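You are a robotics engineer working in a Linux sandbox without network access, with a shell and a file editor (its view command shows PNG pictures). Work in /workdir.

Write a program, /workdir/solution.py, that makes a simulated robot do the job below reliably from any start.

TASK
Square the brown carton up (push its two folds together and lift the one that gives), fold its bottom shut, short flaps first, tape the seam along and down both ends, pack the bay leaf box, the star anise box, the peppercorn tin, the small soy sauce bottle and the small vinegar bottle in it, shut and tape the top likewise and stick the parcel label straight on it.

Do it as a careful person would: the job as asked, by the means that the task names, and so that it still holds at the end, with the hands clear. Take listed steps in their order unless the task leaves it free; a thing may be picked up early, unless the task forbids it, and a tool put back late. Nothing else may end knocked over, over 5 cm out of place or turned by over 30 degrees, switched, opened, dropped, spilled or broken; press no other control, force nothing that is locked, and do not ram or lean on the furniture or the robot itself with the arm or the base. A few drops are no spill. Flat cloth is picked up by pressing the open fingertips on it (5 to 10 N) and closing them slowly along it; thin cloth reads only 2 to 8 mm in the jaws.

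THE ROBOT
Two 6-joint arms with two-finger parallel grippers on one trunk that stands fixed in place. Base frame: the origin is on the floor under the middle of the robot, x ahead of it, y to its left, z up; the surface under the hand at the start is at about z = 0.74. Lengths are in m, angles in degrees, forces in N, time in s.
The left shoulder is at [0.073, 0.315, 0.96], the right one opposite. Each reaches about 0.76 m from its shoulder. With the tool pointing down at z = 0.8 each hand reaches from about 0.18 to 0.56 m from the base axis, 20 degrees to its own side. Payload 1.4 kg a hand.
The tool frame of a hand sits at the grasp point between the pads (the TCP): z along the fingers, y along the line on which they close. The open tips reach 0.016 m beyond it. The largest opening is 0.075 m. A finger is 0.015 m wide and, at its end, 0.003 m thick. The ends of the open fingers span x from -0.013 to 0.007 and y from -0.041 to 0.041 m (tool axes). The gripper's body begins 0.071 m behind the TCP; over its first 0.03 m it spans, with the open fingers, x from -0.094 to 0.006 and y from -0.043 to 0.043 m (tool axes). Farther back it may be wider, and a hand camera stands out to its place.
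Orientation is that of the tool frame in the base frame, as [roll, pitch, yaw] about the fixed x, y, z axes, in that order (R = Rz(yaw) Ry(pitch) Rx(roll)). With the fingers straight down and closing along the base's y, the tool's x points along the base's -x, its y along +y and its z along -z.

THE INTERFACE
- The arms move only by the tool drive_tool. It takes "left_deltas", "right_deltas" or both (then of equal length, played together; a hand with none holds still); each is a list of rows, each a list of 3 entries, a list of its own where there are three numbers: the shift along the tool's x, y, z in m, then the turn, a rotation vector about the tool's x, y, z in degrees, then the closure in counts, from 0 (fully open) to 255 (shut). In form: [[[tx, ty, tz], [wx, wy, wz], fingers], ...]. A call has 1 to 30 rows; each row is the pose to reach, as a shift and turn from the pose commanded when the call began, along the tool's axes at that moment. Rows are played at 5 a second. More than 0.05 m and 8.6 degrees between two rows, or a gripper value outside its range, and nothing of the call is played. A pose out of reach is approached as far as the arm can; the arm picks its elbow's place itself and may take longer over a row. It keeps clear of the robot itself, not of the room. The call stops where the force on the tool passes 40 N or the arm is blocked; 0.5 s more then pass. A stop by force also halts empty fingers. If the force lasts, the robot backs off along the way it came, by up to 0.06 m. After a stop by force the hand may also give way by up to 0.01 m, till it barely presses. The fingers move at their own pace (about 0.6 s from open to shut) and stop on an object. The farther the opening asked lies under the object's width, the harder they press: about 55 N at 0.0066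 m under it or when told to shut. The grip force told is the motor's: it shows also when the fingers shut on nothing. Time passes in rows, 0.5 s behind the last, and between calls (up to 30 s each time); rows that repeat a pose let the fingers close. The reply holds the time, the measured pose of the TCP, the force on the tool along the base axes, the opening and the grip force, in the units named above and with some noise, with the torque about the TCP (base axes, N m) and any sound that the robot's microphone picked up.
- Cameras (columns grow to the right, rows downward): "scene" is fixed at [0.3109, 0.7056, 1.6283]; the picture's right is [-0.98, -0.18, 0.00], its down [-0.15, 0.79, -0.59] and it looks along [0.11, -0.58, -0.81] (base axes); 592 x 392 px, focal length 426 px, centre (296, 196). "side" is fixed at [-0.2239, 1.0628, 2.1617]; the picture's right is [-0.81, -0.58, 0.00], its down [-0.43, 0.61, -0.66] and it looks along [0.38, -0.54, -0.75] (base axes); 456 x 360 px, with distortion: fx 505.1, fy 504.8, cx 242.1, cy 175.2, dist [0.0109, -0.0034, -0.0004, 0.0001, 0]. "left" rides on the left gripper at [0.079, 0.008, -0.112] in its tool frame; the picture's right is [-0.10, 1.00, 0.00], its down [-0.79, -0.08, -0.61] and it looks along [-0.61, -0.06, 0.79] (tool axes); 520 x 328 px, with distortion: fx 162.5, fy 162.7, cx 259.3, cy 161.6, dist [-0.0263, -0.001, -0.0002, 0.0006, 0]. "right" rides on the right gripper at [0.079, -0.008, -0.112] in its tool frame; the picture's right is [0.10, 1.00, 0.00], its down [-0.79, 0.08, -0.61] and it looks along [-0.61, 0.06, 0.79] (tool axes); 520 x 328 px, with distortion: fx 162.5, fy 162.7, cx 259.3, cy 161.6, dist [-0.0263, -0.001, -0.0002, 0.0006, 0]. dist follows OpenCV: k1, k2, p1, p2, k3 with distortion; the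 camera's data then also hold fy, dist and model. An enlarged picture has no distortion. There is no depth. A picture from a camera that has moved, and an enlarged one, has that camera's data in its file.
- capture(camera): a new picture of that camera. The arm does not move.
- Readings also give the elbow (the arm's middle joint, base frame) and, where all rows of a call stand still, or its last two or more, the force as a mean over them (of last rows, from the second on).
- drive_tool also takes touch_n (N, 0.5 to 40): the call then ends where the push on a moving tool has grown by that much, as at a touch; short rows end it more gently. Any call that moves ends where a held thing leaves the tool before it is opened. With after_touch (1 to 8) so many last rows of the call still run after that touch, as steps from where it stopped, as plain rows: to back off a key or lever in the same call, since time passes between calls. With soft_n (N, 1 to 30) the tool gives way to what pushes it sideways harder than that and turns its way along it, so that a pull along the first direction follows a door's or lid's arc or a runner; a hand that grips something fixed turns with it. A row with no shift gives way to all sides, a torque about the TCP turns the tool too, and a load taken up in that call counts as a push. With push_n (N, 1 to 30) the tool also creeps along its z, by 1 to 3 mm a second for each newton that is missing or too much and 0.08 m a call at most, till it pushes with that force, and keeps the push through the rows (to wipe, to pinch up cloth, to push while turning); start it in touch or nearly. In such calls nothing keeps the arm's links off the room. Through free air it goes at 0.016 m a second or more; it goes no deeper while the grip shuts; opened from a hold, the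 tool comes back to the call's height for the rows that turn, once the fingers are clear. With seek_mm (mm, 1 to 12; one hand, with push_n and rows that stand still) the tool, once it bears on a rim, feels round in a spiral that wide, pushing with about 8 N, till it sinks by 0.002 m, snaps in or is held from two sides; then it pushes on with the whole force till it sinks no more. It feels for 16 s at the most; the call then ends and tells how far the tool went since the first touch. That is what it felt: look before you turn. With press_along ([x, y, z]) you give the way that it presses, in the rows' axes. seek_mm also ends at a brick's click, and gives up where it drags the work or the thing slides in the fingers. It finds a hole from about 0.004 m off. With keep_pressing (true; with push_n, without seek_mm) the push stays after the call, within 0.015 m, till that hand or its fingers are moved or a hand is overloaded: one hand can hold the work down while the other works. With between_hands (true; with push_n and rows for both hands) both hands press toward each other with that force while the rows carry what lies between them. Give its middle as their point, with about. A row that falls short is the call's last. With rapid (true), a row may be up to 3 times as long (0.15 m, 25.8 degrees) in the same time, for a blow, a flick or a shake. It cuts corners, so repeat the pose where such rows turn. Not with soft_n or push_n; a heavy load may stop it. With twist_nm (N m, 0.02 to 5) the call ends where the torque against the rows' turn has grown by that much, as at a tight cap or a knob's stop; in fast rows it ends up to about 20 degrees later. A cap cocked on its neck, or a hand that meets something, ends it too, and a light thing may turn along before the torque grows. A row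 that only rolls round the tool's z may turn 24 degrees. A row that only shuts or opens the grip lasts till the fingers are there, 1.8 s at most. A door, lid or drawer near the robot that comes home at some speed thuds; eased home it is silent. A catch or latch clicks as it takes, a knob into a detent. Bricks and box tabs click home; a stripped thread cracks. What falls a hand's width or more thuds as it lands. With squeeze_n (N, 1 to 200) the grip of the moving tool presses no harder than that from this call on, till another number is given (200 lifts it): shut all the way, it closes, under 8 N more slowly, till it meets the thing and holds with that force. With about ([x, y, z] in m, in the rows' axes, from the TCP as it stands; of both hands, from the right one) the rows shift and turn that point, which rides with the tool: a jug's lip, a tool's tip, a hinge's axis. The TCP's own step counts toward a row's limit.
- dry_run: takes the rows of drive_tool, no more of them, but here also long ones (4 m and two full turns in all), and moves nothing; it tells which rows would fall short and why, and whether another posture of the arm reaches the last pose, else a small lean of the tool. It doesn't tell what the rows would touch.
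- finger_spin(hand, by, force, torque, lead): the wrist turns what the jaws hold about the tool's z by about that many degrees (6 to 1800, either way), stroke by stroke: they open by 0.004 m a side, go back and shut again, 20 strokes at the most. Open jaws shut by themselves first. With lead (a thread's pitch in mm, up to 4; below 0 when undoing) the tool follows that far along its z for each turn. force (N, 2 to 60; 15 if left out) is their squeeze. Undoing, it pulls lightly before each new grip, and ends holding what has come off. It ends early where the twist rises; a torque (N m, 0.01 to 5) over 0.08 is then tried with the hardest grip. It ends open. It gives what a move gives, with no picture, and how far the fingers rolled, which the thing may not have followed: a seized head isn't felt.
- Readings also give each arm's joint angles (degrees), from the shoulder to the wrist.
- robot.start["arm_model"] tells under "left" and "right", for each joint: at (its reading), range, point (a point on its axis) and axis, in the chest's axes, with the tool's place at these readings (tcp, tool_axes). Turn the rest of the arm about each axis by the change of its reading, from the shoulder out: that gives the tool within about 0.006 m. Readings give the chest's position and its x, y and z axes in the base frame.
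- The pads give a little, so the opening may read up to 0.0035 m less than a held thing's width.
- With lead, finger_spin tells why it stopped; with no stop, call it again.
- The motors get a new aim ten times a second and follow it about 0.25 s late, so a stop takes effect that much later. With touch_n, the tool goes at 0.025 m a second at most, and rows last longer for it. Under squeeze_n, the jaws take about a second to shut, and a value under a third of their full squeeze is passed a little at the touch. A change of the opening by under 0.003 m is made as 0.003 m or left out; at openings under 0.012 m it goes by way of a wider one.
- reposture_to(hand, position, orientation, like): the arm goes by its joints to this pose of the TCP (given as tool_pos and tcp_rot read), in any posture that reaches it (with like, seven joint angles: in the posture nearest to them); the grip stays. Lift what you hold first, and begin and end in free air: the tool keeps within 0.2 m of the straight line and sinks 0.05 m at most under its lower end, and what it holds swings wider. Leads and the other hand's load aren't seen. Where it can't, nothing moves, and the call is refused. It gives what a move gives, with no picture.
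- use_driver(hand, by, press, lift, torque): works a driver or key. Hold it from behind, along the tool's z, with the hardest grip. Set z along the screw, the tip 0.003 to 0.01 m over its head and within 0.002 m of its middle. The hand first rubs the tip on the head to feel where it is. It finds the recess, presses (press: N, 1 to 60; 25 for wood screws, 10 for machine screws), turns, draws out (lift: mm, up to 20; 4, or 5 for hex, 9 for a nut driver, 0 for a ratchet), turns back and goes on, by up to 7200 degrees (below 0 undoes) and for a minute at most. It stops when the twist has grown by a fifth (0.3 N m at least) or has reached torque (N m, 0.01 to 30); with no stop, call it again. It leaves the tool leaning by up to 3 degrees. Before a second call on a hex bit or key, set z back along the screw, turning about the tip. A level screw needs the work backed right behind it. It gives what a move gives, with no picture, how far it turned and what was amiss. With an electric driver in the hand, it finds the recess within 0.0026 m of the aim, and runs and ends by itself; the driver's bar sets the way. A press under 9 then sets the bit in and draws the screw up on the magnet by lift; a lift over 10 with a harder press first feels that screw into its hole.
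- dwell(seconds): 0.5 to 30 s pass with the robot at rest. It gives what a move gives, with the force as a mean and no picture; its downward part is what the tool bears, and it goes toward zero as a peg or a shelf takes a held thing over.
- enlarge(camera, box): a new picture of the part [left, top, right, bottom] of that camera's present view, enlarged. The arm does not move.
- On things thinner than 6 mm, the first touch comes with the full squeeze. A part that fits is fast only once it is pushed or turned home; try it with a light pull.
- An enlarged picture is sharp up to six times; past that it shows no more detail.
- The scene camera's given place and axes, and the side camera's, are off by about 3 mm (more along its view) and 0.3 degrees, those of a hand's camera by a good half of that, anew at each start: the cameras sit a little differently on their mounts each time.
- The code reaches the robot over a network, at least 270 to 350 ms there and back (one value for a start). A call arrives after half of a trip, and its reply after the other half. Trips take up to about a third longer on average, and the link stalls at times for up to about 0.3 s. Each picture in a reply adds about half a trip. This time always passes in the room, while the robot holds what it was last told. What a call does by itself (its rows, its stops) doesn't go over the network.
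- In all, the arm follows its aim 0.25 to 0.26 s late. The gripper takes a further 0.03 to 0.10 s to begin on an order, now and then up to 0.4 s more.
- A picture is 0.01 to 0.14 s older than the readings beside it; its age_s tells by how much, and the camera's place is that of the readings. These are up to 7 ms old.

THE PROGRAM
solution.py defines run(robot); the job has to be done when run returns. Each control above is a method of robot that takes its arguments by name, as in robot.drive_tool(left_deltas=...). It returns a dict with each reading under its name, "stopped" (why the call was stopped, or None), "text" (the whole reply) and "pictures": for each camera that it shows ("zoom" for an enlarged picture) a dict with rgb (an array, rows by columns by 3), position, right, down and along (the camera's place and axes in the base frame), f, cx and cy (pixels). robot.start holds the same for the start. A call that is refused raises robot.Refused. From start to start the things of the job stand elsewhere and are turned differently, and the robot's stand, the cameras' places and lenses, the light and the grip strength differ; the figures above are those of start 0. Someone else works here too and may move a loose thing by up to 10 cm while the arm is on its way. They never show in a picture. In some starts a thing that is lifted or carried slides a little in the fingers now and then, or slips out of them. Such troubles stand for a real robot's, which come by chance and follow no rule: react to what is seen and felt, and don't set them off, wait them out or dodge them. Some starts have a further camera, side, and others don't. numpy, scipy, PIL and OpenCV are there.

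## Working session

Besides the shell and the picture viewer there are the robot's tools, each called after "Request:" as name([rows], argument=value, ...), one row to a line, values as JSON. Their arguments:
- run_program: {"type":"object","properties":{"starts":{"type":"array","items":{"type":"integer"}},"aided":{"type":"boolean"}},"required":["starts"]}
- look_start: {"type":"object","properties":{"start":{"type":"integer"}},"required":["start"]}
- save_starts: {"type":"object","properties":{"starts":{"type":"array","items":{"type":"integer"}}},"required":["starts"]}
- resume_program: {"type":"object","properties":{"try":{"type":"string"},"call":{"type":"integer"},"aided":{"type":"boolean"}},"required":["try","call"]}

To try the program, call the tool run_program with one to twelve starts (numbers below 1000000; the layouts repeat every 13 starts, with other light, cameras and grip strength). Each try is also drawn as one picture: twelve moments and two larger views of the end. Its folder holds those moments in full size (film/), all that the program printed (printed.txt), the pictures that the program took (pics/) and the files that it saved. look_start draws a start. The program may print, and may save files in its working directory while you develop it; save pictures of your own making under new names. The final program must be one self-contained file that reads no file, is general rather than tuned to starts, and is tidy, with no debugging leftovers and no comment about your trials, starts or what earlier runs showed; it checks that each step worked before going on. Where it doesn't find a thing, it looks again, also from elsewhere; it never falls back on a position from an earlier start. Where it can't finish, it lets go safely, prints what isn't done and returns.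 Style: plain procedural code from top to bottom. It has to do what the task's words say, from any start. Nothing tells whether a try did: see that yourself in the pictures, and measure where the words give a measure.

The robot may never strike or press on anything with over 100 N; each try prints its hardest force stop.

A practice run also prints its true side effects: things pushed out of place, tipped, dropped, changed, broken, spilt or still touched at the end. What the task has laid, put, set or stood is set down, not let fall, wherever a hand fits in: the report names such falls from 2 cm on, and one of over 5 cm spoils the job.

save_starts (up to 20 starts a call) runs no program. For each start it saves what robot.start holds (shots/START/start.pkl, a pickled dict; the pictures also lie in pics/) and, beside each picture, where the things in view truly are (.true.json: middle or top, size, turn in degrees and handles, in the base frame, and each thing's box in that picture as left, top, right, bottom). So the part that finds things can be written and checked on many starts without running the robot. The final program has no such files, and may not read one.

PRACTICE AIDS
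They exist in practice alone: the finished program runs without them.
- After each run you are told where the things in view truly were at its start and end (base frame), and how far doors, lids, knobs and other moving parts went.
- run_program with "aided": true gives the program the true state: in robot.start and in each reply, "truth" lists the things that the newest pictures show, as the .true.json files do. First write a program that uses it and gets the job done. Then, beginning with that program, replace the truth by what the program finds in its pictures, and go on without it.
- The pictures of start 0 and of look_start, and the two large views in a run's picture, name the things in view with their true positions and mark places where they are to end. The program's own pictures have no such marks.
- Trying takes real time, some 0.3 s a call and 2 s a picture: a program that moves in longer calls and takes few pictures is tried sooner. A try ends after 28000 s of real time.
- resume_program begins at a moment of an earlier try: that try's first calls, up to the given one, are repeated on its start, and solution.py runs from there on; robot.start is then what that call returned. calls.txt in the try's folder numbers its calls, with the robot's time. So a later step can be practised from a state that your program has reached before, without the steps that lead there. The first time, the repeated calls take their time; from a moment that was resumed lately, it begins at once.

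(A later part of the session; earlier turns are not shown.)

```bash
cd /workdir; cat new/d_see.py new/e_things.py
```

```text
# ---------------------------------------------------------------- pictures

LENS = np.array([0.079, 0.0, -0.112])


def about(point, six):
    return pose(point) @ nudge(six) @ pose(-point)


def camera_pose(picture):
    """Where the camera truly was: its given pose, put right by what is known of the arm or the stand."""
    camera, given = picture["camera"], picture["given"]
    if camera not in HANDS:
        return S["stands"][camera] @ given
    return truly(camera, picture["read"]) @ ARM[camera]["mount"] @ inv(picture["read"]) @ given


def robot_balls():
    balls = []
    for hand in HANDS:
        T = here(hand)
        q, _, links = postures(ARM[hand], T[None])
        points = forward(ARM[hand], q[0])[1]
        balls += [carried(T, hand_balls(width(hand))), np.column_stack([links[0], LINK_RADII]), beads(points[0], points[1], 0.06), beads(points[1], points[2], 0.045)]
    return np.vstack(balls)


def develop(camera, given, read, balls):
    """A picture without distortion, with its camera's true pose and, for each pixel, how far one sees before the robot is in the way."""
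    rgb, f, cx, cy = np.ascontiguousarray(given["rgb"]), given["f"], given["cx"], given["cy"]
    valid = np.ones(rgb.shape[:2], np.uint8)
    if given.get("dist") is not None:
        lens = np.array([[f, 0, cx], [0, given["fy"], cy], [0, 0, 1]])
        cx, cy, size = cx + 20, cy + 10, (rgb.shape[1] + 40, rgb.shape[0] + 20)
        maps = cv2.initUndistortRectifyMap(lens, np.array(given["dist"], float), None, np.array([[f, 0, cx], [0, f, cy], [0, 0, 1]]), size, cv2.CV_32FC1)
        rgb, valid = cv2.remap(rgb, *maps, cv2.INTER_CUBIC, borderMode=cv2.BORDER_REPLICATE), cv2.remap(valid, *maps, cv2.INTER_NEAREST)
    axes = Rot.from_matrix(np.column_stack([given["right"], given["down"], given["along"]])).as_matrix()
    picture = dict(camera=camera, rgb=rgb, f=f, centre=np.array([cx, cy]), given=pose(given["position"], axes), read=read)
    picture["T"] = camera_pose(picture)
    h, w = valid.shape
    ways = rays(picture, np.stack(np.meshgrid(np.arange(0, w, 3) + 1, np.arange(0, h, 3) + 1), -1)).astype(np.float32)
    sight = np.full(ways.shape[:2], 9.0, np.float32)
    for ball in balls:
        to = (ball[:3] - picture["T"][:3, 3]).astype(np.float32)
        if to @ to > (ball[3] + 0.03) ** 2:
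            along = ways @ to
            hit = (along > 0) & (to @ to - along ** 2 < (ball[3] + 0.004) ** 2)
            sight[hit] = np.minimum(sight[hit], along[hit])
    sight = cv2.erode(sight, np.ones((3, 3), np.uint8)).repeat(3, 0).repeat(3, 1)[:h, :w]
    picture["sight"] = sight * cv2.erode(valid, np.ones((5, 5), np.uint8), borderValue=0)
    return picture


def look(camera, middle=None, radius=0.2):
    """A new picture; a fixed camera is enlarged on a place if one is given."""
    if middle is None or camera in HANDS:
        reply = S["robot"].capture(camera=camera)
        given = reply["pictures"][camera]
    else:
        whole = S["whole"][camera]
        uv, distance = project(whole, middle)
        size = np.array(whole["size"], float)
        half = size / 2 * min(2 * whole["f"] * radius / distance / size[1], 0.99)
        uv = np.clip(uv - whole["shift"], half, size - half)
        reply = S["robot"].enlarge(camera=camera, box=[round(v) for v in np.r_[uv - half, uv + half]])
        given = reply["pictures"]["zoom"]
    picture = develop(camera, given, read_pose(camera) if camera in HANDS else None, robot_balls())
    after_look(reply, picture)  #dbg
    return picture


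def project(picture, points):
    """Pixels and distances of points."""
    d = (np.asarray(points) - picture["T"][:3, 3]) @ picture["T"][:3, :3]
    return picture["centre"] + picture["f"] * d[..., :2] / np.maximum(d[..., 2:], 1e-3), np.linalg.norm(d, axis=-1)


def rays(picture, uv):
    xy = (np.asarray(uv) - picture["centre"]) / picture["f"]
    return unit(np.concatenate([xy, np.ones_like(xy[..., :1])], -1)) @ picture["T"][:3, :3].T


def on_level(picture, uv, z):
    way, eye = rays(picture, uv), picture["T"][:3, 3]
    return eye + way * (z - eye[2]) / np.minimum(way[..., 2:], -1e-3)


def sample(image, uv, how=cv2.INTER_LINEAR):
    """An image's values at pixels; zero outside it."""
    flat = np.clip(uv.reshape(-1, 2), -9, 9999).astype(np.float32)
    padded = np.concatenate([flat, np.zeros((-len(flat) % 256 or 256, 2), np.float32)]).reshape(-1, 256, 2)
    return cv2.remap(image, padded, None, how).reshape((-1,) + image.shape[2:])[:len(flat)].reshape(uv.shape[:-1] + image.shape[2:])


def in_sight(picture, points):
    uv, distance = project(picture, points)
    return sample(picture["sight"], uv, cv2.INTER_NEAREST) > distance + 0.01


# ---------------------------------------------------------------- measuring the arms

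SURVEY = [(14, 20, 89, 62, 118, 101), (-23, 34, 94, 73, 54, 70), (-21, 22, 112, 14, 24, 41), (-23, 49, 73, 75, 22, 6),
          (42, -28, 91, 67, 107, -12), (33, 5, 131, 11, 145, -26), (38, 8, 135, 15, 153, -77), (28, 13, 101, 56, 86, -89)]
VIEWS = [aim([0, 0, -1], X)] + [aim([a, b, -0.3], -UP) for a, b in ((1, 0), (0, 1), (0, -1), (-1, 0))]
ARM_DOUBT = [0.008] * 3 + [0.05] * 3 + [0.005] * 3 + [0.007, 0.02, 0.007] + [0.0025] * 3 + [0.004] * 3
STAND_DOUBT = [0.0035] * 3 + [0.005] * 3


def landmarks(picture):
    """Directions (in the camera's axes) and descriptions of the marks in a picture, found in views that are square to the room."""
    sift = cv2.SIFT_create(contrastThreshold=0.012, edgeThreshold=12)
    grey, free = cv2.cvtColor(picture["rgb"], cv2.COLOR_RGB2GRAY), (picture["sight"] > 5).astype(np.uint8)
    f = 260 if picture["camera"] in HANDS else 330
    n = int(1.1 * f)
    grid = np.stack([*np.meshgrid(np.arange(-n, n) / f, np.arange(-n, n) / f), np.ones((2 * n, 2 * n))], -1)
    ways, looks = [], []
    for view in VIEWS:
        uv = project(picture, picture["T"][:3, 3] + grid @ view.T)[0]
        mask = cv2.erode(sample(free, uv, cv2.INTER_NEAREST), np.ones((9, 9), np.uint8))
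        if mask.mean() < 0.03:
            continue
        image = sample(grey, uv, cv2.INTER_CUBIC)
        found = sorted(sift.detect(image, mask), key=lambda mark: -mark.response)[:500]
        marks = [cv2.KeyPoint(*at, size, 0, 0, octave) for at, size, octave in {(m.pt, m.size, m.octave) for m in found if m.size > 2.2}]
        if marks:
            marks, described = sift.compute(image, marks)
            at = (np.array([mark.pt for mark in marks]) - n) / f
            ways.append(unit(np.column_stack([at, np.ones(len(at))])) @ view.T @ picture["T"][:3, :3])
            looks.append(np.sqrt(described / described.sum(1, keepdims=True)))
    return np.vstack(ways), np.vstack(looks)


def skew(a, b, base):
    """By what angle two lines of sight, from the two ends of a base, miss each other."""
    na, nb = np.cross(base, a), np.cross(base, b)
    return (na * b).sum(-1) / np.sqrt((na ** 2).sum(-1) + (nb ** 2).sum(-1) + 1e-12)


def same_marks(pictures):
    """Rows of (one picture, another, the direction of a mark in the one, its direction in the other)."""
    marks, rows = [landmarks(picture) for picture in pictures], []
    for i, j in itertools.combinations(range(len(pictures)), 2):
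        (a, looks_a), (b, looks_b), A, B = marks[i], marks[j], pictures[i]["T"], pictures[j]["T"]
        base = B[:3, 3] - A[:3, 3]
        if np.linalg.norm(base) > 0.04:
            alike = looks_a @ looks_b.T
            k = alike.argmax(1)
            second = np.where(b[k] @ b.T > 0.9997, 0, alike).max(1)
            good = (alike.argmax(0)[k] == np.arange(len(a))) & (1 - alike.max(1) < 0.56 * (1 - second))
            good &= np.abs(skew(a @ A[:3, :3].T, b[k] @ B[:3, :3].T, base)) < 0.11
            if good.sum() >= 5:
                rows += [(i, j, *a[n], *b[k[n]]) for n in np.flatnonzero(good)]
    return np.array(rows).reshape(-1, 8)


def set_flaws(flaws):
    for hand, own in zip(HANDS, flaws[:36].reshape(2, 3, 6)):
        ARM[hand].update(off=np.degrees(own[0]), seat=about(READ[hand]["point"][0], own[1]), mount=about(LENS, own[2]))
    for (camera, whole), own in zip(S["whole"].items(), flaws[36:].reshape(-1, 6)):
        S["stands"][camera] = about(whole["given"][:3, 3], own)


def tip_height(T):
    return apply(T, [[-0.013, 0, 0.016], [0.007, 0, 0.016]])[:, 2].min()


def solve_flaws(pictures, rows, touches=()):
    """Finds the joints' offsets and the seats of arms and cameras under which all the pictures agree; returns how many marks bear them out.

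    Touches are (hand, pose as read, height of what the fingertips rested on)."""
    first, second = rows[:, :2].astype(int).T
    doubt = np.array(ARM_DOUBT * 2 + STAND_DOUBT * len(S["whole"]))

    def misses(flaws):
        set_flaws(flaws)
        T = np.array([camera_pose(picture) for picture in pictures])
        A, B = T[first], T[second]
        return np.r_[skew(np.einsum("nij,nj->ni", A[:, :3, :3], rows[:, 2:5]), np.einsum("nij,nj->ni", B[:, :3, :3], rows[:, 5:]), B[:, :3, 3] - A[:, :3, 3]),
                     [tip_height(truly(hand, read)) - height for hand, read, height in touches]]

    flaws, pair = np.zeros(len(doubt)), first * len(pictures) + second
    for scale in (0.06, 0.04, 0.02, 0.012, 0.008, 0.005, 0.004, 0.004, 0.004):
        miss = misses(flaws)
        slopes = np.column_stack([(misses(flaws + step) - miss) / 1e-5 for step in 1e-5 * np.eye(len(flaws))])
        weight = 1 / (1 + (miss[:len(rows)] / scale) ** 2) ** 2
        weight = np.r_[weight / scale ** 2 / (1 + np.bincount(pair, weight)[pair] / 15), [0.001 ** -2] * len(touches)]
        flaws = flaws - np.linalg.solve(slopes.T @ (slopes * weight[:, None]) + np.diag(doubt ** -2), slopes.T @ (weight * miss) + flaws / doubt ** 2)
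    good = np.abs(misses(flaws)) < 0.006
    for picture in pictures:
        picture["T"] = camera_pose(picture)
    log("flaws", len(rows), good.sum(), np.degrees(flaws[:6]).round(1), np.degrees(flaws[18:24]).round(1), (misses(flaws)[len(rows):] * 1000).round(1))  #dbg
    return good.sum()


def open_cameras():
    S.update(stands={}, whole={})
    for camera, given in S["robot"].start["pictures"].items():
        if camera not in HANDS:
            S["stands"][camera] = pose()
            whole = develop(camera, given, None, robot_balls())
            S["whole"][camera] = dict(whole, size=given["rgb"].shape[1::-1], shift=whole["centre"] - [given["cx"], given["cy"]])


def measure_arms():
    """Looks round with both hands, high over the table, and learns where the arms truly are; returns the pictures and their marks."""
    high = [block(pose(), [0.2, -1, 0.6], [1.2, 1, 0.85]), block(pose(), [0.58, -0.35, 0.6], [1.2, 0.45, 1.06])]
    for hand in ("right", "left"):
        travel(hand, rest_pose(hand), high)
    pictures = list(S["whole"].values())
    for shift in (0, 7):
        for q in SURVEY:
            ends = {hand: forward(ARM[hand], np.add(q, [shift, -shift, 0, 0, 0, shift]))[0] for hand in HANDS}
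            play({hand: way_to(hand, ends[hand], high + [block(pose(), [-0.3, 0, 0.6], [1, -SIDE[hand], 1.6])]) for hand in HANDS})
            pictures += [look(hand) for hand in HANDS]
        rows = same_marks(pictures)
        if solve_flaws(pictures, rows) > 500:
            return pictures, rows
    raise Trouble("the pictures do not show where the arms are")


# ---------------------------------------------------------------- finding the coloured things

def patch(colour, middle, u, v, step=0.005):
    """Probes (place, normal, area, colour) on a rectangle with half sides u and v; it faces along u x v."""
    a, b = (np.linspace(-1, 1, 2 * max(2, round(2 * np.linalg.norm(w) / step)) + 1)[1::2] for w in (u, v))
    places = (middle + a[:, None, None] * u + b[:, None] * v).reshape(-1, 3)
    normal = np.cross(u, v)
    return np.column_stack([places, np.tile([*unit(normal), 4 * np.linalg.norm(normal) / len(places), COLOURS.index(colour)], (len(places), 1))])


def brick(colour, low, high, faces="xXyYZ", step=0.005):
    middle, half = (np.array(high) + low) / 2, np.diag(np.subtract(high, low)) / 2
    parts = []
    for face in faces:
        k, sign = "xyz".index(face.lower()), 1 if face.isupper() else -1
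        parts.append(patch(colour, middle + sign * half[k], sign * half[(k + 1) % 3], half[(k + 2) % 3], step))
    return np.vstack(parts)


def frame_of(colour, low, high, wide, z=0.0):
    """Probes on a flat band round a rectangle."""
    (x0, y0), (x1, y1) = low, high
    sides = [(x0 - wide, y0, x0, y1), (x1, y0, x1 + wide, y1), (x0, y0 - wide, x1, y0), (x0, y1, x1, y1 + wide)]
    return np.vstack([brick(colour, [a, b, z - 0.001], [c, d, z], "Z", 0.008) for a, b, c, d in sides])


def turned(profile, middle=NONE, step=0.004):
    """Probes on a turned shape; its profile is a list of (colour, radius, height, next radius, next height), going up and in."""
    rows = []
    for colour, r0, z0, r1, z1 in profile:
        length = math.hypot(r1 - r0, z1 - z0)
        rings = max(1, round(length / step))
        for s in (np.arange(rings) + 0.5) / rings:
            r, z = r0 + s * (r1 - r0), z0 + s * (z1 - z0)
            n = max(5, round(2 * math.pi * r / step))
            for a in (np.arange(n) + s * rings) * 360 / n:
                out = np.array([cos(a), sin(a), 0])
                rows.append([*(middle + r * out + z * UP), *((out * (z1 - z0) + UP * (r0 - r1)) / length), 2 * math.pi * r / n * length / rings, COLOURS.index(colour)])
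    return np.array(rows)


def spice_box(colour, size):
    x, y, z = np.array(size) / 2
    return np.vstack([brick(colour, [-x, -y, -z], [x, y, z], "xXyYz"), brick(colour, [-x, y / 2, 0], [x, y, z], "Z"), brick("bright", [-x, -y, 0], [x, y / 2, z], "Z")])


def weighed(probes, factor):
    return probes * [1, 1, 1, 1, 1, 1, factor, 1]


def bottle(cap, contents):
    body = [("white", 0.022, 0.005, 0.022, 0.039), (cap, 0.022, 0.039, 0.022, 0.046), (contents, 0.022, 0.047, 0.02, 0.058), (contents, 0.02, 0.058, 0.0135, 0.066)]
    return np.vstack([turned(body, -0.0405 * UP), weighed(turned([(cap, 0.0125, 0.067, 0.0125, 0.081), (cap, 0.0125, 0.081, 0, 0.081)], -0.0405 * UP, 0.003), 4)])


COLOURS = ["bright", "white", "green", "blue", "red", "orange", "roll", "purple", "dark", "wood", "table", "other", "dull"]
GOODS = {
    "bay leaf box": dict(size=np.array([0.048, 0.085, 0.032]), round=False, probes=spice_box("green", [0.048, 0.085, 0.032])),
    "star anise box": dict(size=np.array([0.045, 0.065, 0.04]), round=False, probes=spice_box("orange", [0.045, 0.065, 0.04])),
    "peppercorn tin": dict(size=np.array([0.05, 0.05, 0.056]), round=True, probes=turned(
        [("white", 0.024, 0.004, 0.024, 0.036), ("dark", 0.024, 0.038, 0.024, 0.043), ("white", 0.025, 0.045, 0.025, 0.056), ("white", 0.025, 0.056, 0, 0.056),
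         ("other", 0.035, 0.064, 0.029, 0.056)], -0.028 * UP)),
    "small soy sauce bottle": dict(size=np.array([0.044, 0.044, 0.081]), round=True, probes=bottle("green", "dark")),
    "small vinegar bottle": dict(size=np.array([0.044, 0.044, 0.081]), round=True, probes=bottle("blue", "wood"))}
HUB = np.array([0.039, 0.01, 0.0])
GUN_PROBES = np.vstack([brick("red", [-0.1535, -0.028, -0.018], [-0.03, -0.006, 0.018], "xyYZ", 0.006),
                        turned([("red", 0.037, 0.028, 0, 0.028), ("roll", 0.053, -0.022, 0.053, 0.025), ("roll", 0.053, 0.025, 0.04, 0.025)], HUB, 0.006)])
LABEL_PROBES = brick("bright", [-0.038, -0.057, -0.001], [0.038, 0.057, 0], "Z")
HALF_LABEL_PROBES = np.vstack([LABEL_PROBES, weighed(frame_of("dull", [-0.038, -0.057], [0.038, 0.057], 0.012), 2)])
HALF_LABEL_PROBES = HALF_LABEL_PROBES[HALF_LABEL_PROBES[:, 1] > 0]
FEEDER_PROBES = np.vstack([brick("dark", [-0.058, -0.026, -0.075], [0.058, 0.082, 0], "xXY", 0.012), brick("dark", [-0.058, 0.059, -0.01], [0.058, 0.082, 0], "Z"),
                           brick("dark", [-0.058, -0.026, -0.01], [-0.04, 0.059, 0], "Z"), brick("dark", [0.04, -0.026, -0.01], [0.058, 0.059, 0], "Z")])
TRAY_PROBES = np.vstack([frame_of("purple", [-0.08, -0.14], [0.08, 0.14], 0.013), frame_of("wood", [-0.1, -0.16], [0.1, 0.16], 0.008)])
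BOARD = pose(NONE, aim([-sin(60), 0, cos(60)], UP))
BOARD_PROBES = np.vstack([frame_of("white", [-0.2, 0.012], [0.2, 0.293], 0.012), frame_of("other", [-0.212, 0], [0.212, 0.305], 0.02),
                          weighed(brick("white", [-0.2, 0, -0.001], [0.2, 0.3, 0], "Z", 0.02), 0.3)])
TABLE_GRID = np.stack([*np.meshgrid(np.arange(0.3, 0.75, 0.01), np.arange(-0.6, 0.65, 0.01))], -1).reshape(-1, 2)


def ramp(value, none, full):
    return np.clip((value - none) / (full - none), 0, 1)


def colours(picture):
    """For each of the colours a map of how much of it there is; the table's wood is the standard for hue and brightness."""
    if "colours" not in picture:
        logs = np.log(cv2.GaussianBlur(picture["rgb"].astype(np.float32), (0, 0), 0.7) + 8)
        hues = np.dstack([logs[..., 0] - logs[..., 1], logs[..., 2] - logs[..., 1], logs.mean(2)])
        spots = np.column_stack([TABLE_GRID, np.full(len(TABLE_GRID), TABLE)])
        wood = sample(hues, project(picture, spots[in_sight(picture, spots)])[0])
        wood = wood[(np.abs(wood[:, 0] - 0.28) < 0.17) & (np.abs(wood[:, 1] + 0.39) < 0.17)]
        known = S.setdefault("wood", {})
        if len(wood) > 150:
            known[picture["camera"]] = np.r_[np.median(wood[:, :2], 0), np.percentile(wood[:, 2], 60)]
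        a, b, light = (hues - known.get(picture["camera"], [0.27, -0.39, 4.8])).astype(np.float32).transpose(2, 0, 1)
        grey = ramp(np.hypot(a + 0.18, b - 0.29), 0.25, 0.14)
        maps = dict(
            bright=ramp(light, -0.1, 0.2) * ramp(b - a, 0.12, 0.25), white=grey * ramp(light, -0.85, -0.5),
            green=ramp(a, -0.25, -0.38) * ramp(b + a, 0.05, -0.1), blue=ramp(b, 0.42, 0.55) * ramp(a, -0.15, -0.28),
            red=ramp(a, 0.15, 0.3) * ramp(a + b, 0.25, 0.45) * ramp(b - a, 0.15, 0), orange=ramp(a, 0.08, 0.2) * ramp(b, 0.25, 0.1),
            roll=ramp(a - b, 0.2, 0.45), purple=ramp(b, 0.38, 0.52) * ramp(a, -0.2, -0.08),
            dark=ramp(light, -0.1, -0.35) * ramp(b, 0, 0.12) * ramp(b, 0.58, 0.45), wood=ramp(np.hypot(a, b), 0.26, 0.14))
        maps["table"] = maps["wood"] * ramp(light, -0.65, -0.4)
        maps["other"] = 1 - maps["white"] * ramp(light, -0.3, 0)
        maps["dull"] = 1 - maps["bright"]
        picture["colours"] = np.vstack([(255 * maps[name]).astype(np.uint8) for name in COLOURS])
    return picture["colours"]


def hue_at(picture, uv, colour):
    """From -1 (not this colour) to 1, at some pixels."""
    return sample(colours(picture), uv + np.multiply.outer(colour, [0, len(picture["rgb"])])) / np.float32(127.5) - 1


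def fineness(picture, place):
    """How much a picture counts for something at this place, by its pixels to the millimetre."""
    return min(picture["f"] / project(picture, place)[1] / 1000, 1.2) ** 2


def colour_match(picture, probes, T):
    """How well a picture agrees with a thing's probes at each of many poses, from -1 to 1; what is hidden counts as 0."""
    turn = T[:, :3, :3].transpose(0, 2, 1)
    places = T[:, None, :3, 3] + probes[:, :3] @ turn
    uv, distance = project(picture, places)
    facing = ((probes[:, 3:6] @ turn) * (picture["T"][:3, 3] - places)).sum(-1) / distance
    weight = probes[:, 6] * np.maximum(facing - 0.1, 0)
    seen = sample(picture["sight"], uv, cv2.INTER_NEAREST) > distance + 0.01
    return (weight * seen * hue_at(picture, uv, probes[:, 7])).sum(1) / (weight.sum(1) + 0.03 * probes[:, 6].sum())


def best_of(score, guess, spread, rounds=7, n=150):
    """Improves a guess of some numbers by trying many near it; returns them with their score."""
    dice, guess, cover = np.random.default_rng(0), np.array(guess, float), np.diag(np.square(spread))
    for _ in range(rounds):
        tries = dice.multivariate_normal(guess, cover, n)
        tries[0] = guess
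        good = tries[np.argsort(-score(tries))[:n // 8]]
        guess, cover = good.mean(0), 0.25 * cover + np.cov(good.T)
    return guess, score(guess[None])[0]


def flat_poses(numbers, z):
    return pose(np.column_stack([numbers[:, :2], np.full(len(numbers), z)]), rot(UP, numbers[:, 2]))


def lattice(low, high, step, yaws):
    return np.stack(np.meshgrid(np.arange(low[0], high[0], step), np.arange(low[1], high[1], step), yaws), -1).reshape(-1, 3)


def peaks(numbers, scores, count, gap):
    """The best few of many poses that are not beside one another."""
    picks, scores = [], scores.copy()
    for _ in range(count):
        picks.append(numbers[scores.argmax()])
        scores[np.linalg.norm((numbers - picks[-1])[:, :3] * [1, 1, 0.0008], axis=1) < gap] = -9
    return picks


def find(pictures, probes, z, low, high, yaws, step=0.012, rest=np.eye(4)):
    """The pose (x, y and yaw within bounds) at which a thing best fits the pictures, and how well it fits the best of them."""
    few, numbers = probes[np.random.default_rng(0).choice(len(probes), 100, p=probes[:, 6] / probes[:, 6].sum())], lattice(low, high, step, yaws)
    few[:, 6] = 1
    places = np.column_stack([numbers[::37, :2], np.full(len(numbers[::37]), z)])
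    pictures = sorted(pictures, key=lambda picture: -in_sight(picture, places).mean() * fineness(picture, places.mean(0)) ** 0.5)[:8]
    rough = sum(np.concatenate([colour_match(picture, few, T @ rest) for T in np.array_split(flat_poses(numbers, z), 1 + len(numbers) // 4000)]) for picture in pictures)
    results = []
    for start in peaks(numbers, rough, 3, 2 * step):
        weights = np.array([fineness(picture, [*start[:2], z]) for picture in pictures])
        used = np.argsort(-weights * [max(colour_match(picture, probes, flat_poses(start[None], z) @ rest)[0] + 0.3, 0.01) for picture in pictures])[:4]

        def score(tries):
            return sum(weights[k] * colour_match(pictures[k], probes[::1 + len(probes) // 500], flat_poses(tries, z) @ rest) for k in used) / weights[used].sum()

        results.append(best_of(score, start, [0.6 * step, 0.6 * step, 8 if len(yaws) > 1 else 0.01]))
    numbers = max(results, key=lambda result: result[1])[0]
    T = flat_poses(numbers[None], z) @ rest
    return T[0], max(colour_match(picture, probes, T)[0] for picture in pictures)


# ---------------------------------------------------------------- the table and the flat carton, seen from above

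CELL, CORNER = 0.002, np.array([0.1, -0.9])
CELLS = CORNER + CELL * np.stack(np.meshgrid(np.arange(340), np.arange(720), indexing="ij"), -1)


def from_above(pictures, z, values):
    """The mean, over the pictures that see each cell of a level, of values(picture, the cells' pixels, which of them are seen); and its weight."""
    places, total, weights = np.dstack([CELLS, np.full(CELLS.shape[:2], z)]), 0, 0
    for picture in pictures:
        uv, distance = project(picture, places)
        seen = (sample(picture["sight"], uv, cv2.INTER_NEAREST) > distance + 0.01).astype(np.float32)
        weight = seen * np.minimum(picture["f"] * (picture["T"][2, 3] - z) / distance ** 2 / 600, 1) ** 2
        total, weights = total + weight * values(picture, uv, seen), weights + weight
    return (total / (weights + 0.01)).astype(np.float32), weights


def table_edges(pictures):
    """The x of the table's near edge and the y of its right edge."""
    bare = from_above(pictures, TABLE, lambda picture, uv, seen: hue_at(picture, uv, COLOURS.index("table")))[0]
    x, y = CELLS[:, 0, 0], CELLS[0, :, 1]
    near = x[np.cumsum(np.percentile(bare[:, np.abs(y) < 0.45], 60, axis=1) - 0.3).argmin()]
    return near, y[np.cumsum(np.percentile(bare[(x > near + 0.02) & (x < near + 0.45)], 85, axis=0) - 0.3).argmin()]


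def dark_lines(picture, uv, seen):
    light = seen * np.log(sample(picture["rgb"][..., 0].astype(np.float32), uv) + 8)
    wide, narrow = (cv2.GaussianBlur(light, (0, 0), size) / (cv2.GaussianBlur(seen, (0, 0), size) + 1e-4) for size in (4, 0.8))
    return np.clip(wide - narrow, -0.15, 0.15)


def find_flat(pictures, low, high):
    """The flat carton by its outline, creases and slots: a frame under the middle of its lower long wall, and how clearly it shows."""
    lines = from_above(pictures, TABLE + 0.008, dark_lines)[0]
    dark, busy = np.clip(lines / 0.03, -1, 1), np.minimum(cv2.blur(np.abs(lines), (5, 5)) / 0.02, 1)
    lengthwise = np.vstack([np.linspace([x, 0.1, 0], [x, -0.25, 0], 14) for x in (-0.126, -0.0505, 0.0505, 0.126)])
    crosswise = np.vstack([np.linspace([-0.12, y, 0], [0.12, y, 0], 12) for y in (0.11, -0.038, -0.042, -0.26)])
    plain = np.array([[x, y, 0] for x in (-0.09, -0.02, 0.02, 0.09) for y in (0.08, 0.035, -0.01, -0.07, -0.12, -0.17, -0.22)])

    def score(tries):
        T = flat_poses(tries, 0)
        return sum(weight * sample(image, ((T[:, None, :2, 3] + P @ T[:, :2, :3].transpose(0, 2, 1) - CORNER) / CELL)[..., ::-1]).mean(1)
                   for weight, image, P in ((0.55, dark, lengthwise), (0.55, dark, crosswise), (-0.4, busy, plain)))

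    tries = lattice(low, high, 0.004, np.arange(-24, 25, 2))
    starts = peaks(tries, np.concatenate([score(part) for part in np.array_split(tries, 30)]), 3, 0.03)
    _, (_, second), (numbers, best) = sorted((best_of(score, start, [0.003, 0.003, 1.5]) for start in starts), key=lambda result: result[1])
    return flat_poses(numbers[None], TABLE)[0], best + 2 * (best - second)
```

```bash
cd /workdir; cat new/f_shapes.py new/g_room.py new/g_sight.py new/h_gun.py
```

```text
# ---------------------------------------------------------------- the shapes of carton and tape gun

HALF = np.array([0.075, 0.11, 0.049])
CARD, FLAP, SHORT_FLAP = 0.0035, 0.0775, 0.0765
FLAPS = {"left": Y, "right": -Y, "far": X, "near": -X}
OPEN = dict.fromkeys(FLAPS, 0.0)
SHUT = dict.fromkeys(FLAPS, 90.0)
ON_FLAPS, ON_SIDE, ON_BOTTOM = HALF[2] + FLAP, HALF[0] + CARD, HALF[2] + CARD
TOP, END, TAPE = HALF[2] + CARD, HALF[1] + CARD, 0.048


def flap_frame(name, angle, end=1):
    """A frame on a flap's hinge, in the carton's frame: x along the hinge, y out of the flap's outer face, z toward its free edge."""
    out, up = FLAPS[name], end * UP
    z, y = cos(angle) * up - sin(angle) * out, cos(angle) * out + sin(angle) * up
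    return pose(out * HALF + up * (HALF[2] - CARD * (name in HANDS)), np.column_stack([np.cross(y, z), y, z]))


def panels(upper, lower):
    """The walls and flaps of the squared carton, by name, each as a frame and two corners."""
    parts = {}
    for name in FLAPS:
        wide, long, inset = (HALF[0], SHORT_FLAP, CARD) if name in HANDS else (HALF[1], FLAP, 0)
        parts[name + " wall"] = flap_frame(name, 0), [-wide, 0, 2 * (inset - HALF[2])], [wide, CARD, 0]
        parts[name] = flap_frame(name, upper[name]), [0.003 - wide, 0, 0], [wide - 0.003, CARD, long]
        parts[name + " below"] = flap_frame(name, lower[name], -1), [0.003 - wide, 0, 0], [wide - 0.003, CARD, long]
    return parts


def carton_blocks(B, upper, lower, but=()):
    return [block(B @ F, low, high) for name, (F, low, high) in panels(upper, lower).items() if name not in but]


def flap_grip(name, angle, along, slant, flip, deep, tilt=0.0):
    """The tool's pose, in the carton's frame, for pinching a flap with fingers that slant along its free edge."""
    R = rot(X, -tilt) @ aim([-sin(slant), 0, -cos(slant)], flip * Y)
    return flap_frame(name, angle) @ pose([along, CARD / 2, FLAP - deep], R)


def tipped(xy, yaw, tip, lift=0.0):
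    """The carton resting on the table, from lying with its upper flaps toward the robot (tip 0) to standing (tip 90)."""
    return pose([*xy, TABLE + ON_FLAPS * sin(tip) + ON_SIDE * cos(tip) + lift], rot(UP, yaw) @ rot(Y, tip - 90))


ROLLER, ROLLER_RADIUS = np.array([0.1415, -0.0505, 0.0]), 0.012
GUN_WEIGHT, GUN_MIDDLE, GUN_LYING = 4.0, np.array([0.02, 0.0, 0.0]), TABLE + 0.029
GUN_BALLS = np.vstack([beads([-0.14, -0.017, 0], [-0.04, -0.017, 0], 0.017), [[*(HUB + 0.027 * rot(UP, a)[0]), 0.029] for a in range(0, 360, 60)],
                       beads(ROLLER - 0.017 * UP, ROLLER + 0.017 * UP, ROLLER_RADIUS, n=3), beads([0.105, -0.025, -0.011], [0.105, -0.025, 0.011], 0.018, n=2)])
HANDLE = np.array([-0.066, -0.017, -0.003])
CARRYING = np.array([pose(HANDLE, leaning(0, lean, roll)) for roll, leans in ((0, (30, 20, 10, 40, 0, -10)), (180, (10, 0, 20, -10, -20))) for lean in leans])
WORKING = pose(HANDLE, leaning(0, 10, 180))


def gun_blocks(G):
    return [block(G, [-0.1535, -0.028, -0.018], [-0.026, -0.006, 0.018]), block(G, [-0.03, -0.045, -0.029], [0.092, 0.063, 0.029]),
            block(G, [0.09, -0.063, -0.029], [0.154, -0.01, 0.029])]


def rolling(y, z, slope):
    """The gun, in the carton's frame, with its roller over the seam at y and z and its handle rising at a slope toward +y."""
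    R = rot(UP, -90) @ rot(Y, slope) @ rot(X, 90)
    return pose([0, y, z] - R @ ROLLER, R)


# ---------------------------------------------------------------- the room

def room(*but):
    """Blocks that fill what stands in the room, except for the things named; a flap's name leaves out that flap."""
    things, (near, right) = S["things"], S["edges"]
    blocks = [block(pose(), [near, -1.2, 0.6], [1.2, 1.2, TABLE]), block(things["board"], [-0.212, 0, -0.1], [0.212, 0.305, 0.003]),
              block(pose(), [near + 0.1, right - 0.06, 0], [1.2, -2, 2]), block(pose(), [near + 0.1, right + 1.33, 0], [1.2, 2, 2]),
              block(things["feeder"], [-0.06, -0.028, -0.075], [0.06, 0.085, -0.001])]
    if "label" not in but and "label" in things:
        blocks.append(block(things["label"], [-0.038, -0.057, -0.002], [0.038, 0, 0]))
    if "gun" not in but and "gun" in things:
        blocks += gun_blocks(things["gun"])
    if "carton" not in but and S["upper"]:
        blocks += carton_blocks(things["carton"], S["upper"], S["lower"], but)
    elif "carton" not in but:
        blocks.append(block(things["carton"], [-0.127, -0.26, 0], [0.127, 0.11, 0.008]))
    return blocks + [block(things[name], -good["size"] / 2, good["size"] / 2) for name, good in GOODS.items() if name in things and name not in but]


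def glance(place, radius=0.2, hands=HANDS):
    """Pictures of a place from the fixed cameras and from those hands that see it."""
    pictures = [look(camera, place, radius) for camera in S["whole"]]
    for hand in hands:
        lens = here(hand) @ pose(LENS)
        if unit(place - lens[:3, 3]) @ lens[:3, :3] @ [-0.61, 0, 0.79] > 0.55:
            pictures.append(look(hand))
    return pictures


def without_board(picture):
    """A picture in which the white board counts as hidden."""
    x, y = np.meshgrid(np.linspace(-0.22, 0.22, 9), np.linspace(-0.008, 0.315, 7))
    places = apply(S["things"]["board"], np.column_stack([x.ravel(), y.ravel(), 0 * x.ravel()]))
    places = places[(places - picture["T"][:3, 3]) @ picture["T"][:3, 2] > 0.02]
    sight = picture["sight"].copy()
    if len(places):
        cv2.fillConvexPoly(sight, cv2.convexHull(project(picture, places)[0].astype(np.int32)), 0)
    return dict(picture, sight=sight, colours=colours(picture))


def search(name, pictures, near=None, within=0.13):
    """A thing's pose and whether it shows clearly; it is sought near a place if one is given."""
    low, high = ((0.25, -0.7), (0.8, 0.75)) if near is None else (near[:2] - within, near[:2] + within)
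    if name == "carton":
        T, score = find_flat(pictures, np.maximum(low, (0.3, -0.15)), np.minimum(high, (0.66, 0.4)))
    elif name == "board":
        T, score = find(pictures, BOARD_PROBES, TABLE + 0.005, (0.52, -0.3), (0.85, 0.25), np.arange(-18, 19, 6), 0.02, BOARD)
    elif name == "gun":
        T, score = find(pictures, GUN_PROBES, GUN_LYING, low, high, np.arange(-180, 180, 15), 0.02)
    elif name == "label":
        T, score = find([without_board(picture) for picture in pictures], np.vstack([LABEL_PROBES, weighed(FEEDER_PROBES, 0.5)]), TABLE + 0.075, low, high, np.arange(-140, -39, 10), 0.016)
    elif name == "tray":
        T, score = find(pictures, TRAY_PROBES, TABLE + 0.012, low, high, np.arange(0, 180, 10), 0.02)
    else:
        good, turns = GOODS[name], np.arange(-180, 180, 15)
        floor = TABLE + 0.004 * (np.abs(apply(inv(S["things"]["tray"]), near)[:2]) < (0.085, 0.145)).all()
        T, score = find(pictures, good["probes"], floor + good["size"][2] / 2, low, high, [0] if good["round"] else turns, 0.008 if good["round"] else 0.012)
        if good["round"] and name in S["dropped"]:
            toppled = find(pictures, good["probes"], floor + good["size"][0] / 2, low, high, turns, 0.012, pose(NONE, rot(X, 90)))
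            T, score = max((T, score), toppled, key=lambda found: found[1])
    log("  seen", name, T[:3, 3], round(yaw_of(T)), round(score, 2), true_miss(name, T))  #dbg
    return T, score > 0.4


def find_all(pictures):
    things = S["things"]
    for name in ["carton", "board", "gun", "label", "tray", *GOODS]:
        near = things["tray"][:3, 3] if name in GOODS else None
        things[name], clear = search(name, pictures, near, 0.15)
        if not clear:
            things[name], clear = search(name, glance(things[name][:3, 3], 0.3) + pictures, near, 0.2)
        if not clear:
            raise Trouble(f"the {name} is not to be seen")
    things["feeder"] = things["label"]
    S["edges"] = table_edges(pictures)


def survey():
    open_cameras()
    pictures, rows = measure_arms()
    S.update(survey=([{key: picture[key] for key in ("camera", "given", "read")} for picture in pictures], rows), upper=None, lower=None)
    for hand in HANDS:
        travel(hand, rest_pose(hand), [block(pose(), [0.2, -1, 0.6], [1.2, 1, 0.85])])
    pictures += [look(camera, np.array([0.48, y, TABLE]), 0.22) for camera in S["whole"] for y in (-0.35, 0.0, 0.4)] + [look(hand) for hand in HANDS]
    find_all(pictures)
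    record("survey", pictures)  #dbg


def lookout(hand, place, facing=UP):
    """A free pose from which a hand's camera sees a place well, from the side that the place faces."""
    T = forward(ARM[hand], np.random.default_rng(0).uniform([-55, -25, 50, -10, 30, -100], [55, 60, 140, 75, 150, 100], (6000, 6)))[0]
    to = place - T[:, :3, 3] - T[:, :3, :3] @ LENS
    view = np.minimum((unit(to) * (T[:, :3, :3] @ [-0.2, 0, 0.98])).sum(1), 0.85) + np.minimum(-unit(to) @ facing, 0.65) - 2 * np.abs(np.linalg.norm(to, axis=1) - 0.27)
    few = np.argsort(-view)[:600]
    score = ease(hand, T[few], room(), other_arm(hand), width(hand), S["load"][hand], 0.06, 0.0)
    return T[few][(2 * np.minimum(score, 0.7) + view[few]).argmax()]


def look_again(name, hands=HANDS):
    """Finds a thing anew near where it was last seen, at need from elsewhere; tells whether it and the hands have stayed where they were."""
    before, pictures = S["things"][name], []
    for k, radius in enumerate((0.25 if name == "carton" else 0.2, 0.33, 0.25)):
        for hand in hands if k == 2 else ():
            travel(hand, lookout(hand, before[:3, 3]), room())
        pictures = pictures * (k < 2) + glance(before[:3, 3], radius, hands)
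        T, clear = search(name, pictures, before[:3, 3], 0.13 if k < 2 else 0.2)
        if clear:
            S["things"][name], S["last seen in"] = T, pictures
            distance, angle = apart(before, T)
            return k < 2 and distance < 0.02 and angle < 12
    raise Trouble(f"the {name} is not to be seen")


# ---------------------------------------------------------------- finding the squared carton by its edges

def edge_maps(picture):
    """For a fine and a coarse search, and eight directions each: how much more of an edge there is at a pixel than round about."""
    if "edges" not in picture:
        logs = np.log(cv2.GaussianBlur(picture["rgb"].astype(np.float32), (0, 0), 0.9) + 10)
        shades = np.dstack([logs.mean(2), 1.5 * (logs[..., 0] - logs[..., 2])])
        gx, gy = (cv2.Sobel(shades, cv2.CV_32F, *order) / 8 for order in ((1, 0), (0, 1)))
        fine, coarse = [], []
        for angle in np.arange(8) * 22.5:
            over, along = (np.linalg.norm(float(cos(a)) * gx + float(sin(a)) * gy, axis=2) for a in (angle, angle + 90))
            edge = np.maximum(over - 1.5 * along, 0)
            edge /= edge + 0.025
            wide = cv2.dilate(cv2.GaussianBlur(edge, (0, 0), 1), np.ones((7, 7), np.uint8))
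            fine.append(cv2.GaussianBlur(edge, (0, 0), 1.3) - cv2.blur(edge, (31, 31)))
            coarse.append(cv2.GaussianBlur(wide, (0, 0), 1.5) - cv2.blur(wide, (41, 41)))
        picture["edges"] = np.vstack(fine), np.vstack(coarse)
    return picture["edges"]


def carton_edges(upper, lower):
    """Points on the carton's edges and the edges' directions there, in its own frame."""
    lines = [([a * ON_SIDE, b * END, -HALF[2]], [a * ON_SIDE, b * END, HALF[2]]) for a in (-1, 1) for b in (-1, 1)]
    if upper == SHUT:
        lines += [([x, -END, TOP], [x, END, TOP]) for x in (-TAPE / 2, TAPE / 2)]
    for name, (F, low, high) in panels(upper, lower).items():
        if "wall" not in name:
            angle = (lower if "below" in name else upper)[name.split()[0]]
            rim = apply(F, [[x, CARD / 2 if angle < 70 else CARD, z] for x, z in ((low[0], 0), (low[0], high[2]), (high[0], high[2]), (high[0], 0))])
            lines += (list(zip(rim, rim[1:])) if angle < 70 else []) + ([(rim[0], rim[3])] if angle > 30 else [])
    rows = [np.r_[p, unit(np.subtract(b, a))] for a, b in lines for p in np.linspace(a, b, 2 * round(np.linalg.norm(np.subtract(b, a)) / 0.01) + 1)[1::2]]
    return np.array(rows)


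def unhidden(points, eye, upper, lower):
    """Which points, in the carton's frame, none of its panels hides from an eye."""
    free, starts = np.ones(len(points), bool), points + 0.008 * unit(eye - points)
    for F, low, high in panels(upper, lower).values():
        a, b = apply(inv(F), starts) - CARD / 2 * Y, apply(inv(F), eye) - CARD / 2 * Y
        share = a[:, 1] / (a[:, 1] - b[1] + 1e-9)
        hit = (a + share[:, None] * (b - a))[:, ::2]
        free &= ~((share > 0) & (share < 1) & (hit > np.array(low)[::2] - 0.003).all(1) & (hit < np.array(high)[::2] + 0.003).all(1))
    return free


def edge_match(picture, edges, B, level):
    """For each of many poses of the carton, the sum of the edge map over its edges' points, and how many of them are in sight."""
    places = B[:, None, :3, 3] + edges[:, :3] @ B[:, :3, :3].transpose(0, 2, 1)
    uv, distance = project(picture, places)
    way = project(picture, places + 0.004 * edges[:, 3:] @ B[:, :3, :3].transpose(0, 2, 1))[0] - uv
    weight = (sample(picture["sight"], uv, cv2.INTER_NEAREST) > distance + 0.01) * np.minimum(np.linalg.norm(way, axis=-1) / 3, 1)
    uv[..., 1] += np.round(np.arctan2(-way[..., 0], way[..., 1]) * 8 / math.pi) % 8 * len(picture["rgb"])
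    return (weight * sample(edge_maps(picture)[level], uv)).sum(1), weight.sum(1)


def fit_carton(pictures, before, upper, lower):
    """The carton, shifted and turned on the table from where it was before, as it best fits the pictures; its walls' shear; and how clearly it shows."""
    edges, loose = carton_edges(upper, lower), upper == lower == OPEN

    def poses(numbers, sheared=True):
        shear = np.eye(3) + sheared * loose * (rot(UP, numbers[:, 3]) - np.eye(3)) * X
        return pose(before[:3, 3] + numbers[:, :3] * (X + Y), rot(UP, numbers[:, 2]) @ before[:3, :3] @ shear)

    def judge(near, level, every=1):
        back = inv(poses(near[None], False)[0])
        shown = [edges[unhidden(edges[:, :3], apply(back, picture["T"][:3, 3]), upper, lower)][::every] for picture in pictures]
        return lambda numbers: np.sum([edge_match(picture, own, poses(numbers), level) for picture, own in zip(pictures, shown) if len(own)], 0)

    tries = np.pad(lattice((-0.126, -0.126), (0.13, 0.13), 0.007, np.arange(-32, 33, 4)), ((0, 0), (0, 1)))
    rough, results = judge(np.zeros(4), 1, 3), []
    for start in [np.zeros(4)] + peaks(tries, np.concatenate([rough(part)[0] for part in np.array_split(tries, 12)]), 4, 0.02):
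        for level, spread in [(1, [0.005, 0.005, 3, 6])] * (1 + loose) + [(0, [0.003, 0.003, 1.5, 2.5])]:
            fine = judge(start, level)
            start = best_of(lambda numbers: fine(numbers)[0], start, spread, 4, 80)[0]
        results.append((*fine(start[None])[:, 0], start))
    total, count, best = max(results, key=lambda result: result[0])
    rival = max([other for other, _, numbers in results if np.linalg.norm((numbers - best)[:3] * [1, 1, 0.002]) > 0.02] + [0])
    D.setdefault("fits", []).append("%.2f/%.2f/%d" % (total / (count + 40), 1 - rival / max(total, 1e-6), count))  #dbg
    return poses(best[None], False)[0], loose * best[3], total / (count + 40) * (1 if rival < 0.87 * total else 0.5)


def expect(B, upper, lower):
    """Notes how the carton is about to lie, and that it may instead be found as it was."""
    S["other_ways"] = [(S["things"]["carton"], S["upper"], S["lower"])]
    S["things"]["carton"], S["upper"], S["lower"] = B, dict(upper), dict(lower)


def find_carton(free=HANDS):
    """Finds the squared carton anew, at need with the free hands looking from elsewhere; tells whether it and the hands have stayed where they were."""
    before, pictures = S["things"]["carton"], []
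    ways = [(before, S["upper"], S["lower"])] + S["other_ways"]
    for k, radius in enumerate((0.22, 0.32, 0.32)):
        for hand in free if k == 2 else ():
            travel(hand, lookout(hand, before[:3, 3]), room())
        pictures += glance(before[:3, 3], radius)
        fits = [(*fit_carton(pictures, *way), *way[1:]) for way in ways]
        B, shear, score, upper, lower = max(fits, key=lambda fit: fit[2] * (1.2 if fit is fits[0] else 1))
        carton_seen(pictures, B, fits)  #dbg
        if score > 0.13:
            S["things"]["carton"] = B
            S.update(shear=shear, upper=upper, lower=lower, other_ways=[])
            distance, angle = apart(before, B)
            return k < 2 and distance < 0.02 and angle < 10
    raise Trouble("the carton is not to be seen as it should stand")


def stands():
    return S["things"]["carton"][2, 2] > 0.9


def bare_spots(pictures):
    """How many spots along the shut carton's seam and down its ends show no tape; it is warmer in colour than the card beside it."""
    B = S["things"]["carton"]
    spots = np.array([[0, y, TOP, *UP] for y in np.linspace(-0.1, 0.1, 11)] + [[0, s * END, TOP - z, *(s * Y)] for s in (-1, 1) for z in (0.012, 0.022, 0.032, 0.042)])
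    places, best = np.stack([apply(B, spots[:, :3] + x * X) for x in (0, -0.045, 0.045)]), np.full(len(spots), -9.0)
    for picture in pictures:
        logs = np.log(cv2.GaussianBlur(picture["rgb"].astype(np.float32), (0, 0), 1.2) + 5)
        warmth = sample(logs[..., 0] - logs[..., 2], project(picture, places)[0])
        seen = in_sight(picture, places).all(0) & ((unit(picture["T"][:3, 3] - places[0]) * (spots[:, 3:] @ B[:3, :3].T)).sum(1) > 0.25)
        best[seen] = np.maximum(best, warmth[0] - warmth[1:].mean(0))[seen]
    log("  tape", (best * 10).round().astype(int))  #dbg
    return ((best > -9) & (best < 0.1)).sum()


# ---------------------------------------------------------------- taking the tape gun and laying it down

def gun_room(G, grips):
    """The room that the right hand has for gripping the gun, at one or many places and with one or many grips."""
    blocks = room("gun")
    return np.minimum(*[ease("right", T, blocks, (), 0.06) for T in (G @ grips, backed(G @ grips, 0.085))])


def take_gun(choose):
    """Grips the lying gun by its handle, with the grip that choose() gives, and lifts it."""
    for _ in range(5):
        grip = choose()
        travel("right", backed(S["things"]["gun"] @ grip, 0.085), room(), 0.06)
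        if not look_again("gun", ["right"]):
            continue
        T = S["things"]["gun"] @ grip
        go("right", backed(T, 0.04), step=0.02)
        settle("right", backed(T, 0.04))
        go("right", told("right") @ pose([0, 0, 0.04]), step=0.015)
        jaws("right", 0.0, squeeze_n=200)
        log("  gun grip", mm(here("right")[:3, 3] - T[:3, 3]), rotvec(T[:3, :3].T @ here("right")[:3, :3]).round(1), width("right"))  #dbg
        if 0.018 < width("right") < 0.026:
            hold("right", "gun", grip, GUN_BALLS)
            return go("right", moved(T, 0.01 * UP), moved(T, 0.05 * UP), step=0.015)
        jaws("right", 0.06)
        go("right", backed(T, 0.085))
    raise Trouble("the tape gun could not be gripped")


def lay_gun(G):
    T = G @ S["held"]["right"]["grip"]
    travel("right", moved(T, 0.05 * UP), room())
    go("right", moved(T, 0.012 * UP), step=0.015)
    settle("right", moved(T, 0.012 * UP), 1)
    empty("right")
    S["things"]["gun"] = G
    go("right", moved(told("right"), -0.014 * UP), step=0.004)
    jaws("right", 0.06)
    go("right", backed(told("right"), 0.08), step=0.02)


def carrying_grip(G):
    """The grip for taking the gun from where it lies to G."""
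    score = np.minimum(gun_room(S["things"]["gun"], CARRYING), gun_room(G, CARRYING))
    k = (np.minimum(score, 0.8) - 0.015 * np.arange(len(score))).argmax()
    log("  carry grip", k, "score", score[k].round(2))  #dbg
    return CARRYING[k]


def parking_place():
    """A place out of the way where the gun can be carried to and then be gripped for work."""
    (near, right), C = S["edges"], S["things"]["carton"]
    G = flat_poses(lattice((near + 0.02, right + 0.05), (0.6, 0.0), 0.02, np.arange(-180, 180, 10)), GUN_LYING)
    balls = G[:, None, :3, 3] + GUN_BALLS[:, :3] @ G[:, :3, :3].transpose(0, 2, 1)
    hub = G[:, :3, 3] + G[:, :3, :3] @ HUB
    busy = [] if S["upper"] else [block(C, [-0.18, -0.4, 0], [0.14, 0.11, 0.1])]
    clear = (gaps(balls, room("gun")[1:] + busy) - GUN_BALLS[:, 3]).min(1)
    aside = np.linalg.norm(balls[..., :2] - [0.46, S.setdefault("middle", C[1, 3] - 0.08)], axis=2).min(1)
    inside = np.minimum(hub[:, 0] - near, hub[:, 1] - right - 0.02)
    score = np.minimum(np.minimum(clear / 0.035, (inside - 0.03) / 0.04), 1)
    for further in (lambda: gun_room(G, WORKING), lambda: np.max([np.minimum(gun_room(G, grip), first) for grip, first in zip(CARRYING, gun_room(S["things"]["gun"], CARRYING))], 0)):
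        G, score, aside, inside = (v[score > min(0.3, score.max() - 0.1)] for v in (G, score, aside, inside))
        score = np.minimum(score, further() / 0.8)
    k = (score + np.minimum(aside, 0.42) / 0.3 + inside).argmax()
    log("  parking", G[k, :2, 3], round(yaw_of(G[k])), "score", score[k].round(2), "aside", aside[k].round(2))  #dbg
    return G[k]


def park_gun():
    G = parking_place()
    take_gun(lambda: carrying_grip(G))
    S.setdefault("gun's home", S["held"]["right"]["place"])
    lay_gun(G)


def return_gun():
    home = S["gun's home"]
    take_gun(lambda: carrying_grip(home))
    lay_gun(home)
    look_again("gun", ["right"])
    distance, angle = apart(S["things"]["gun"], home)
    if distance > 0.03 or angle > 15:
        raise Trouble("the tape gun does not lie in its place")
    rest(*HANDS)
```

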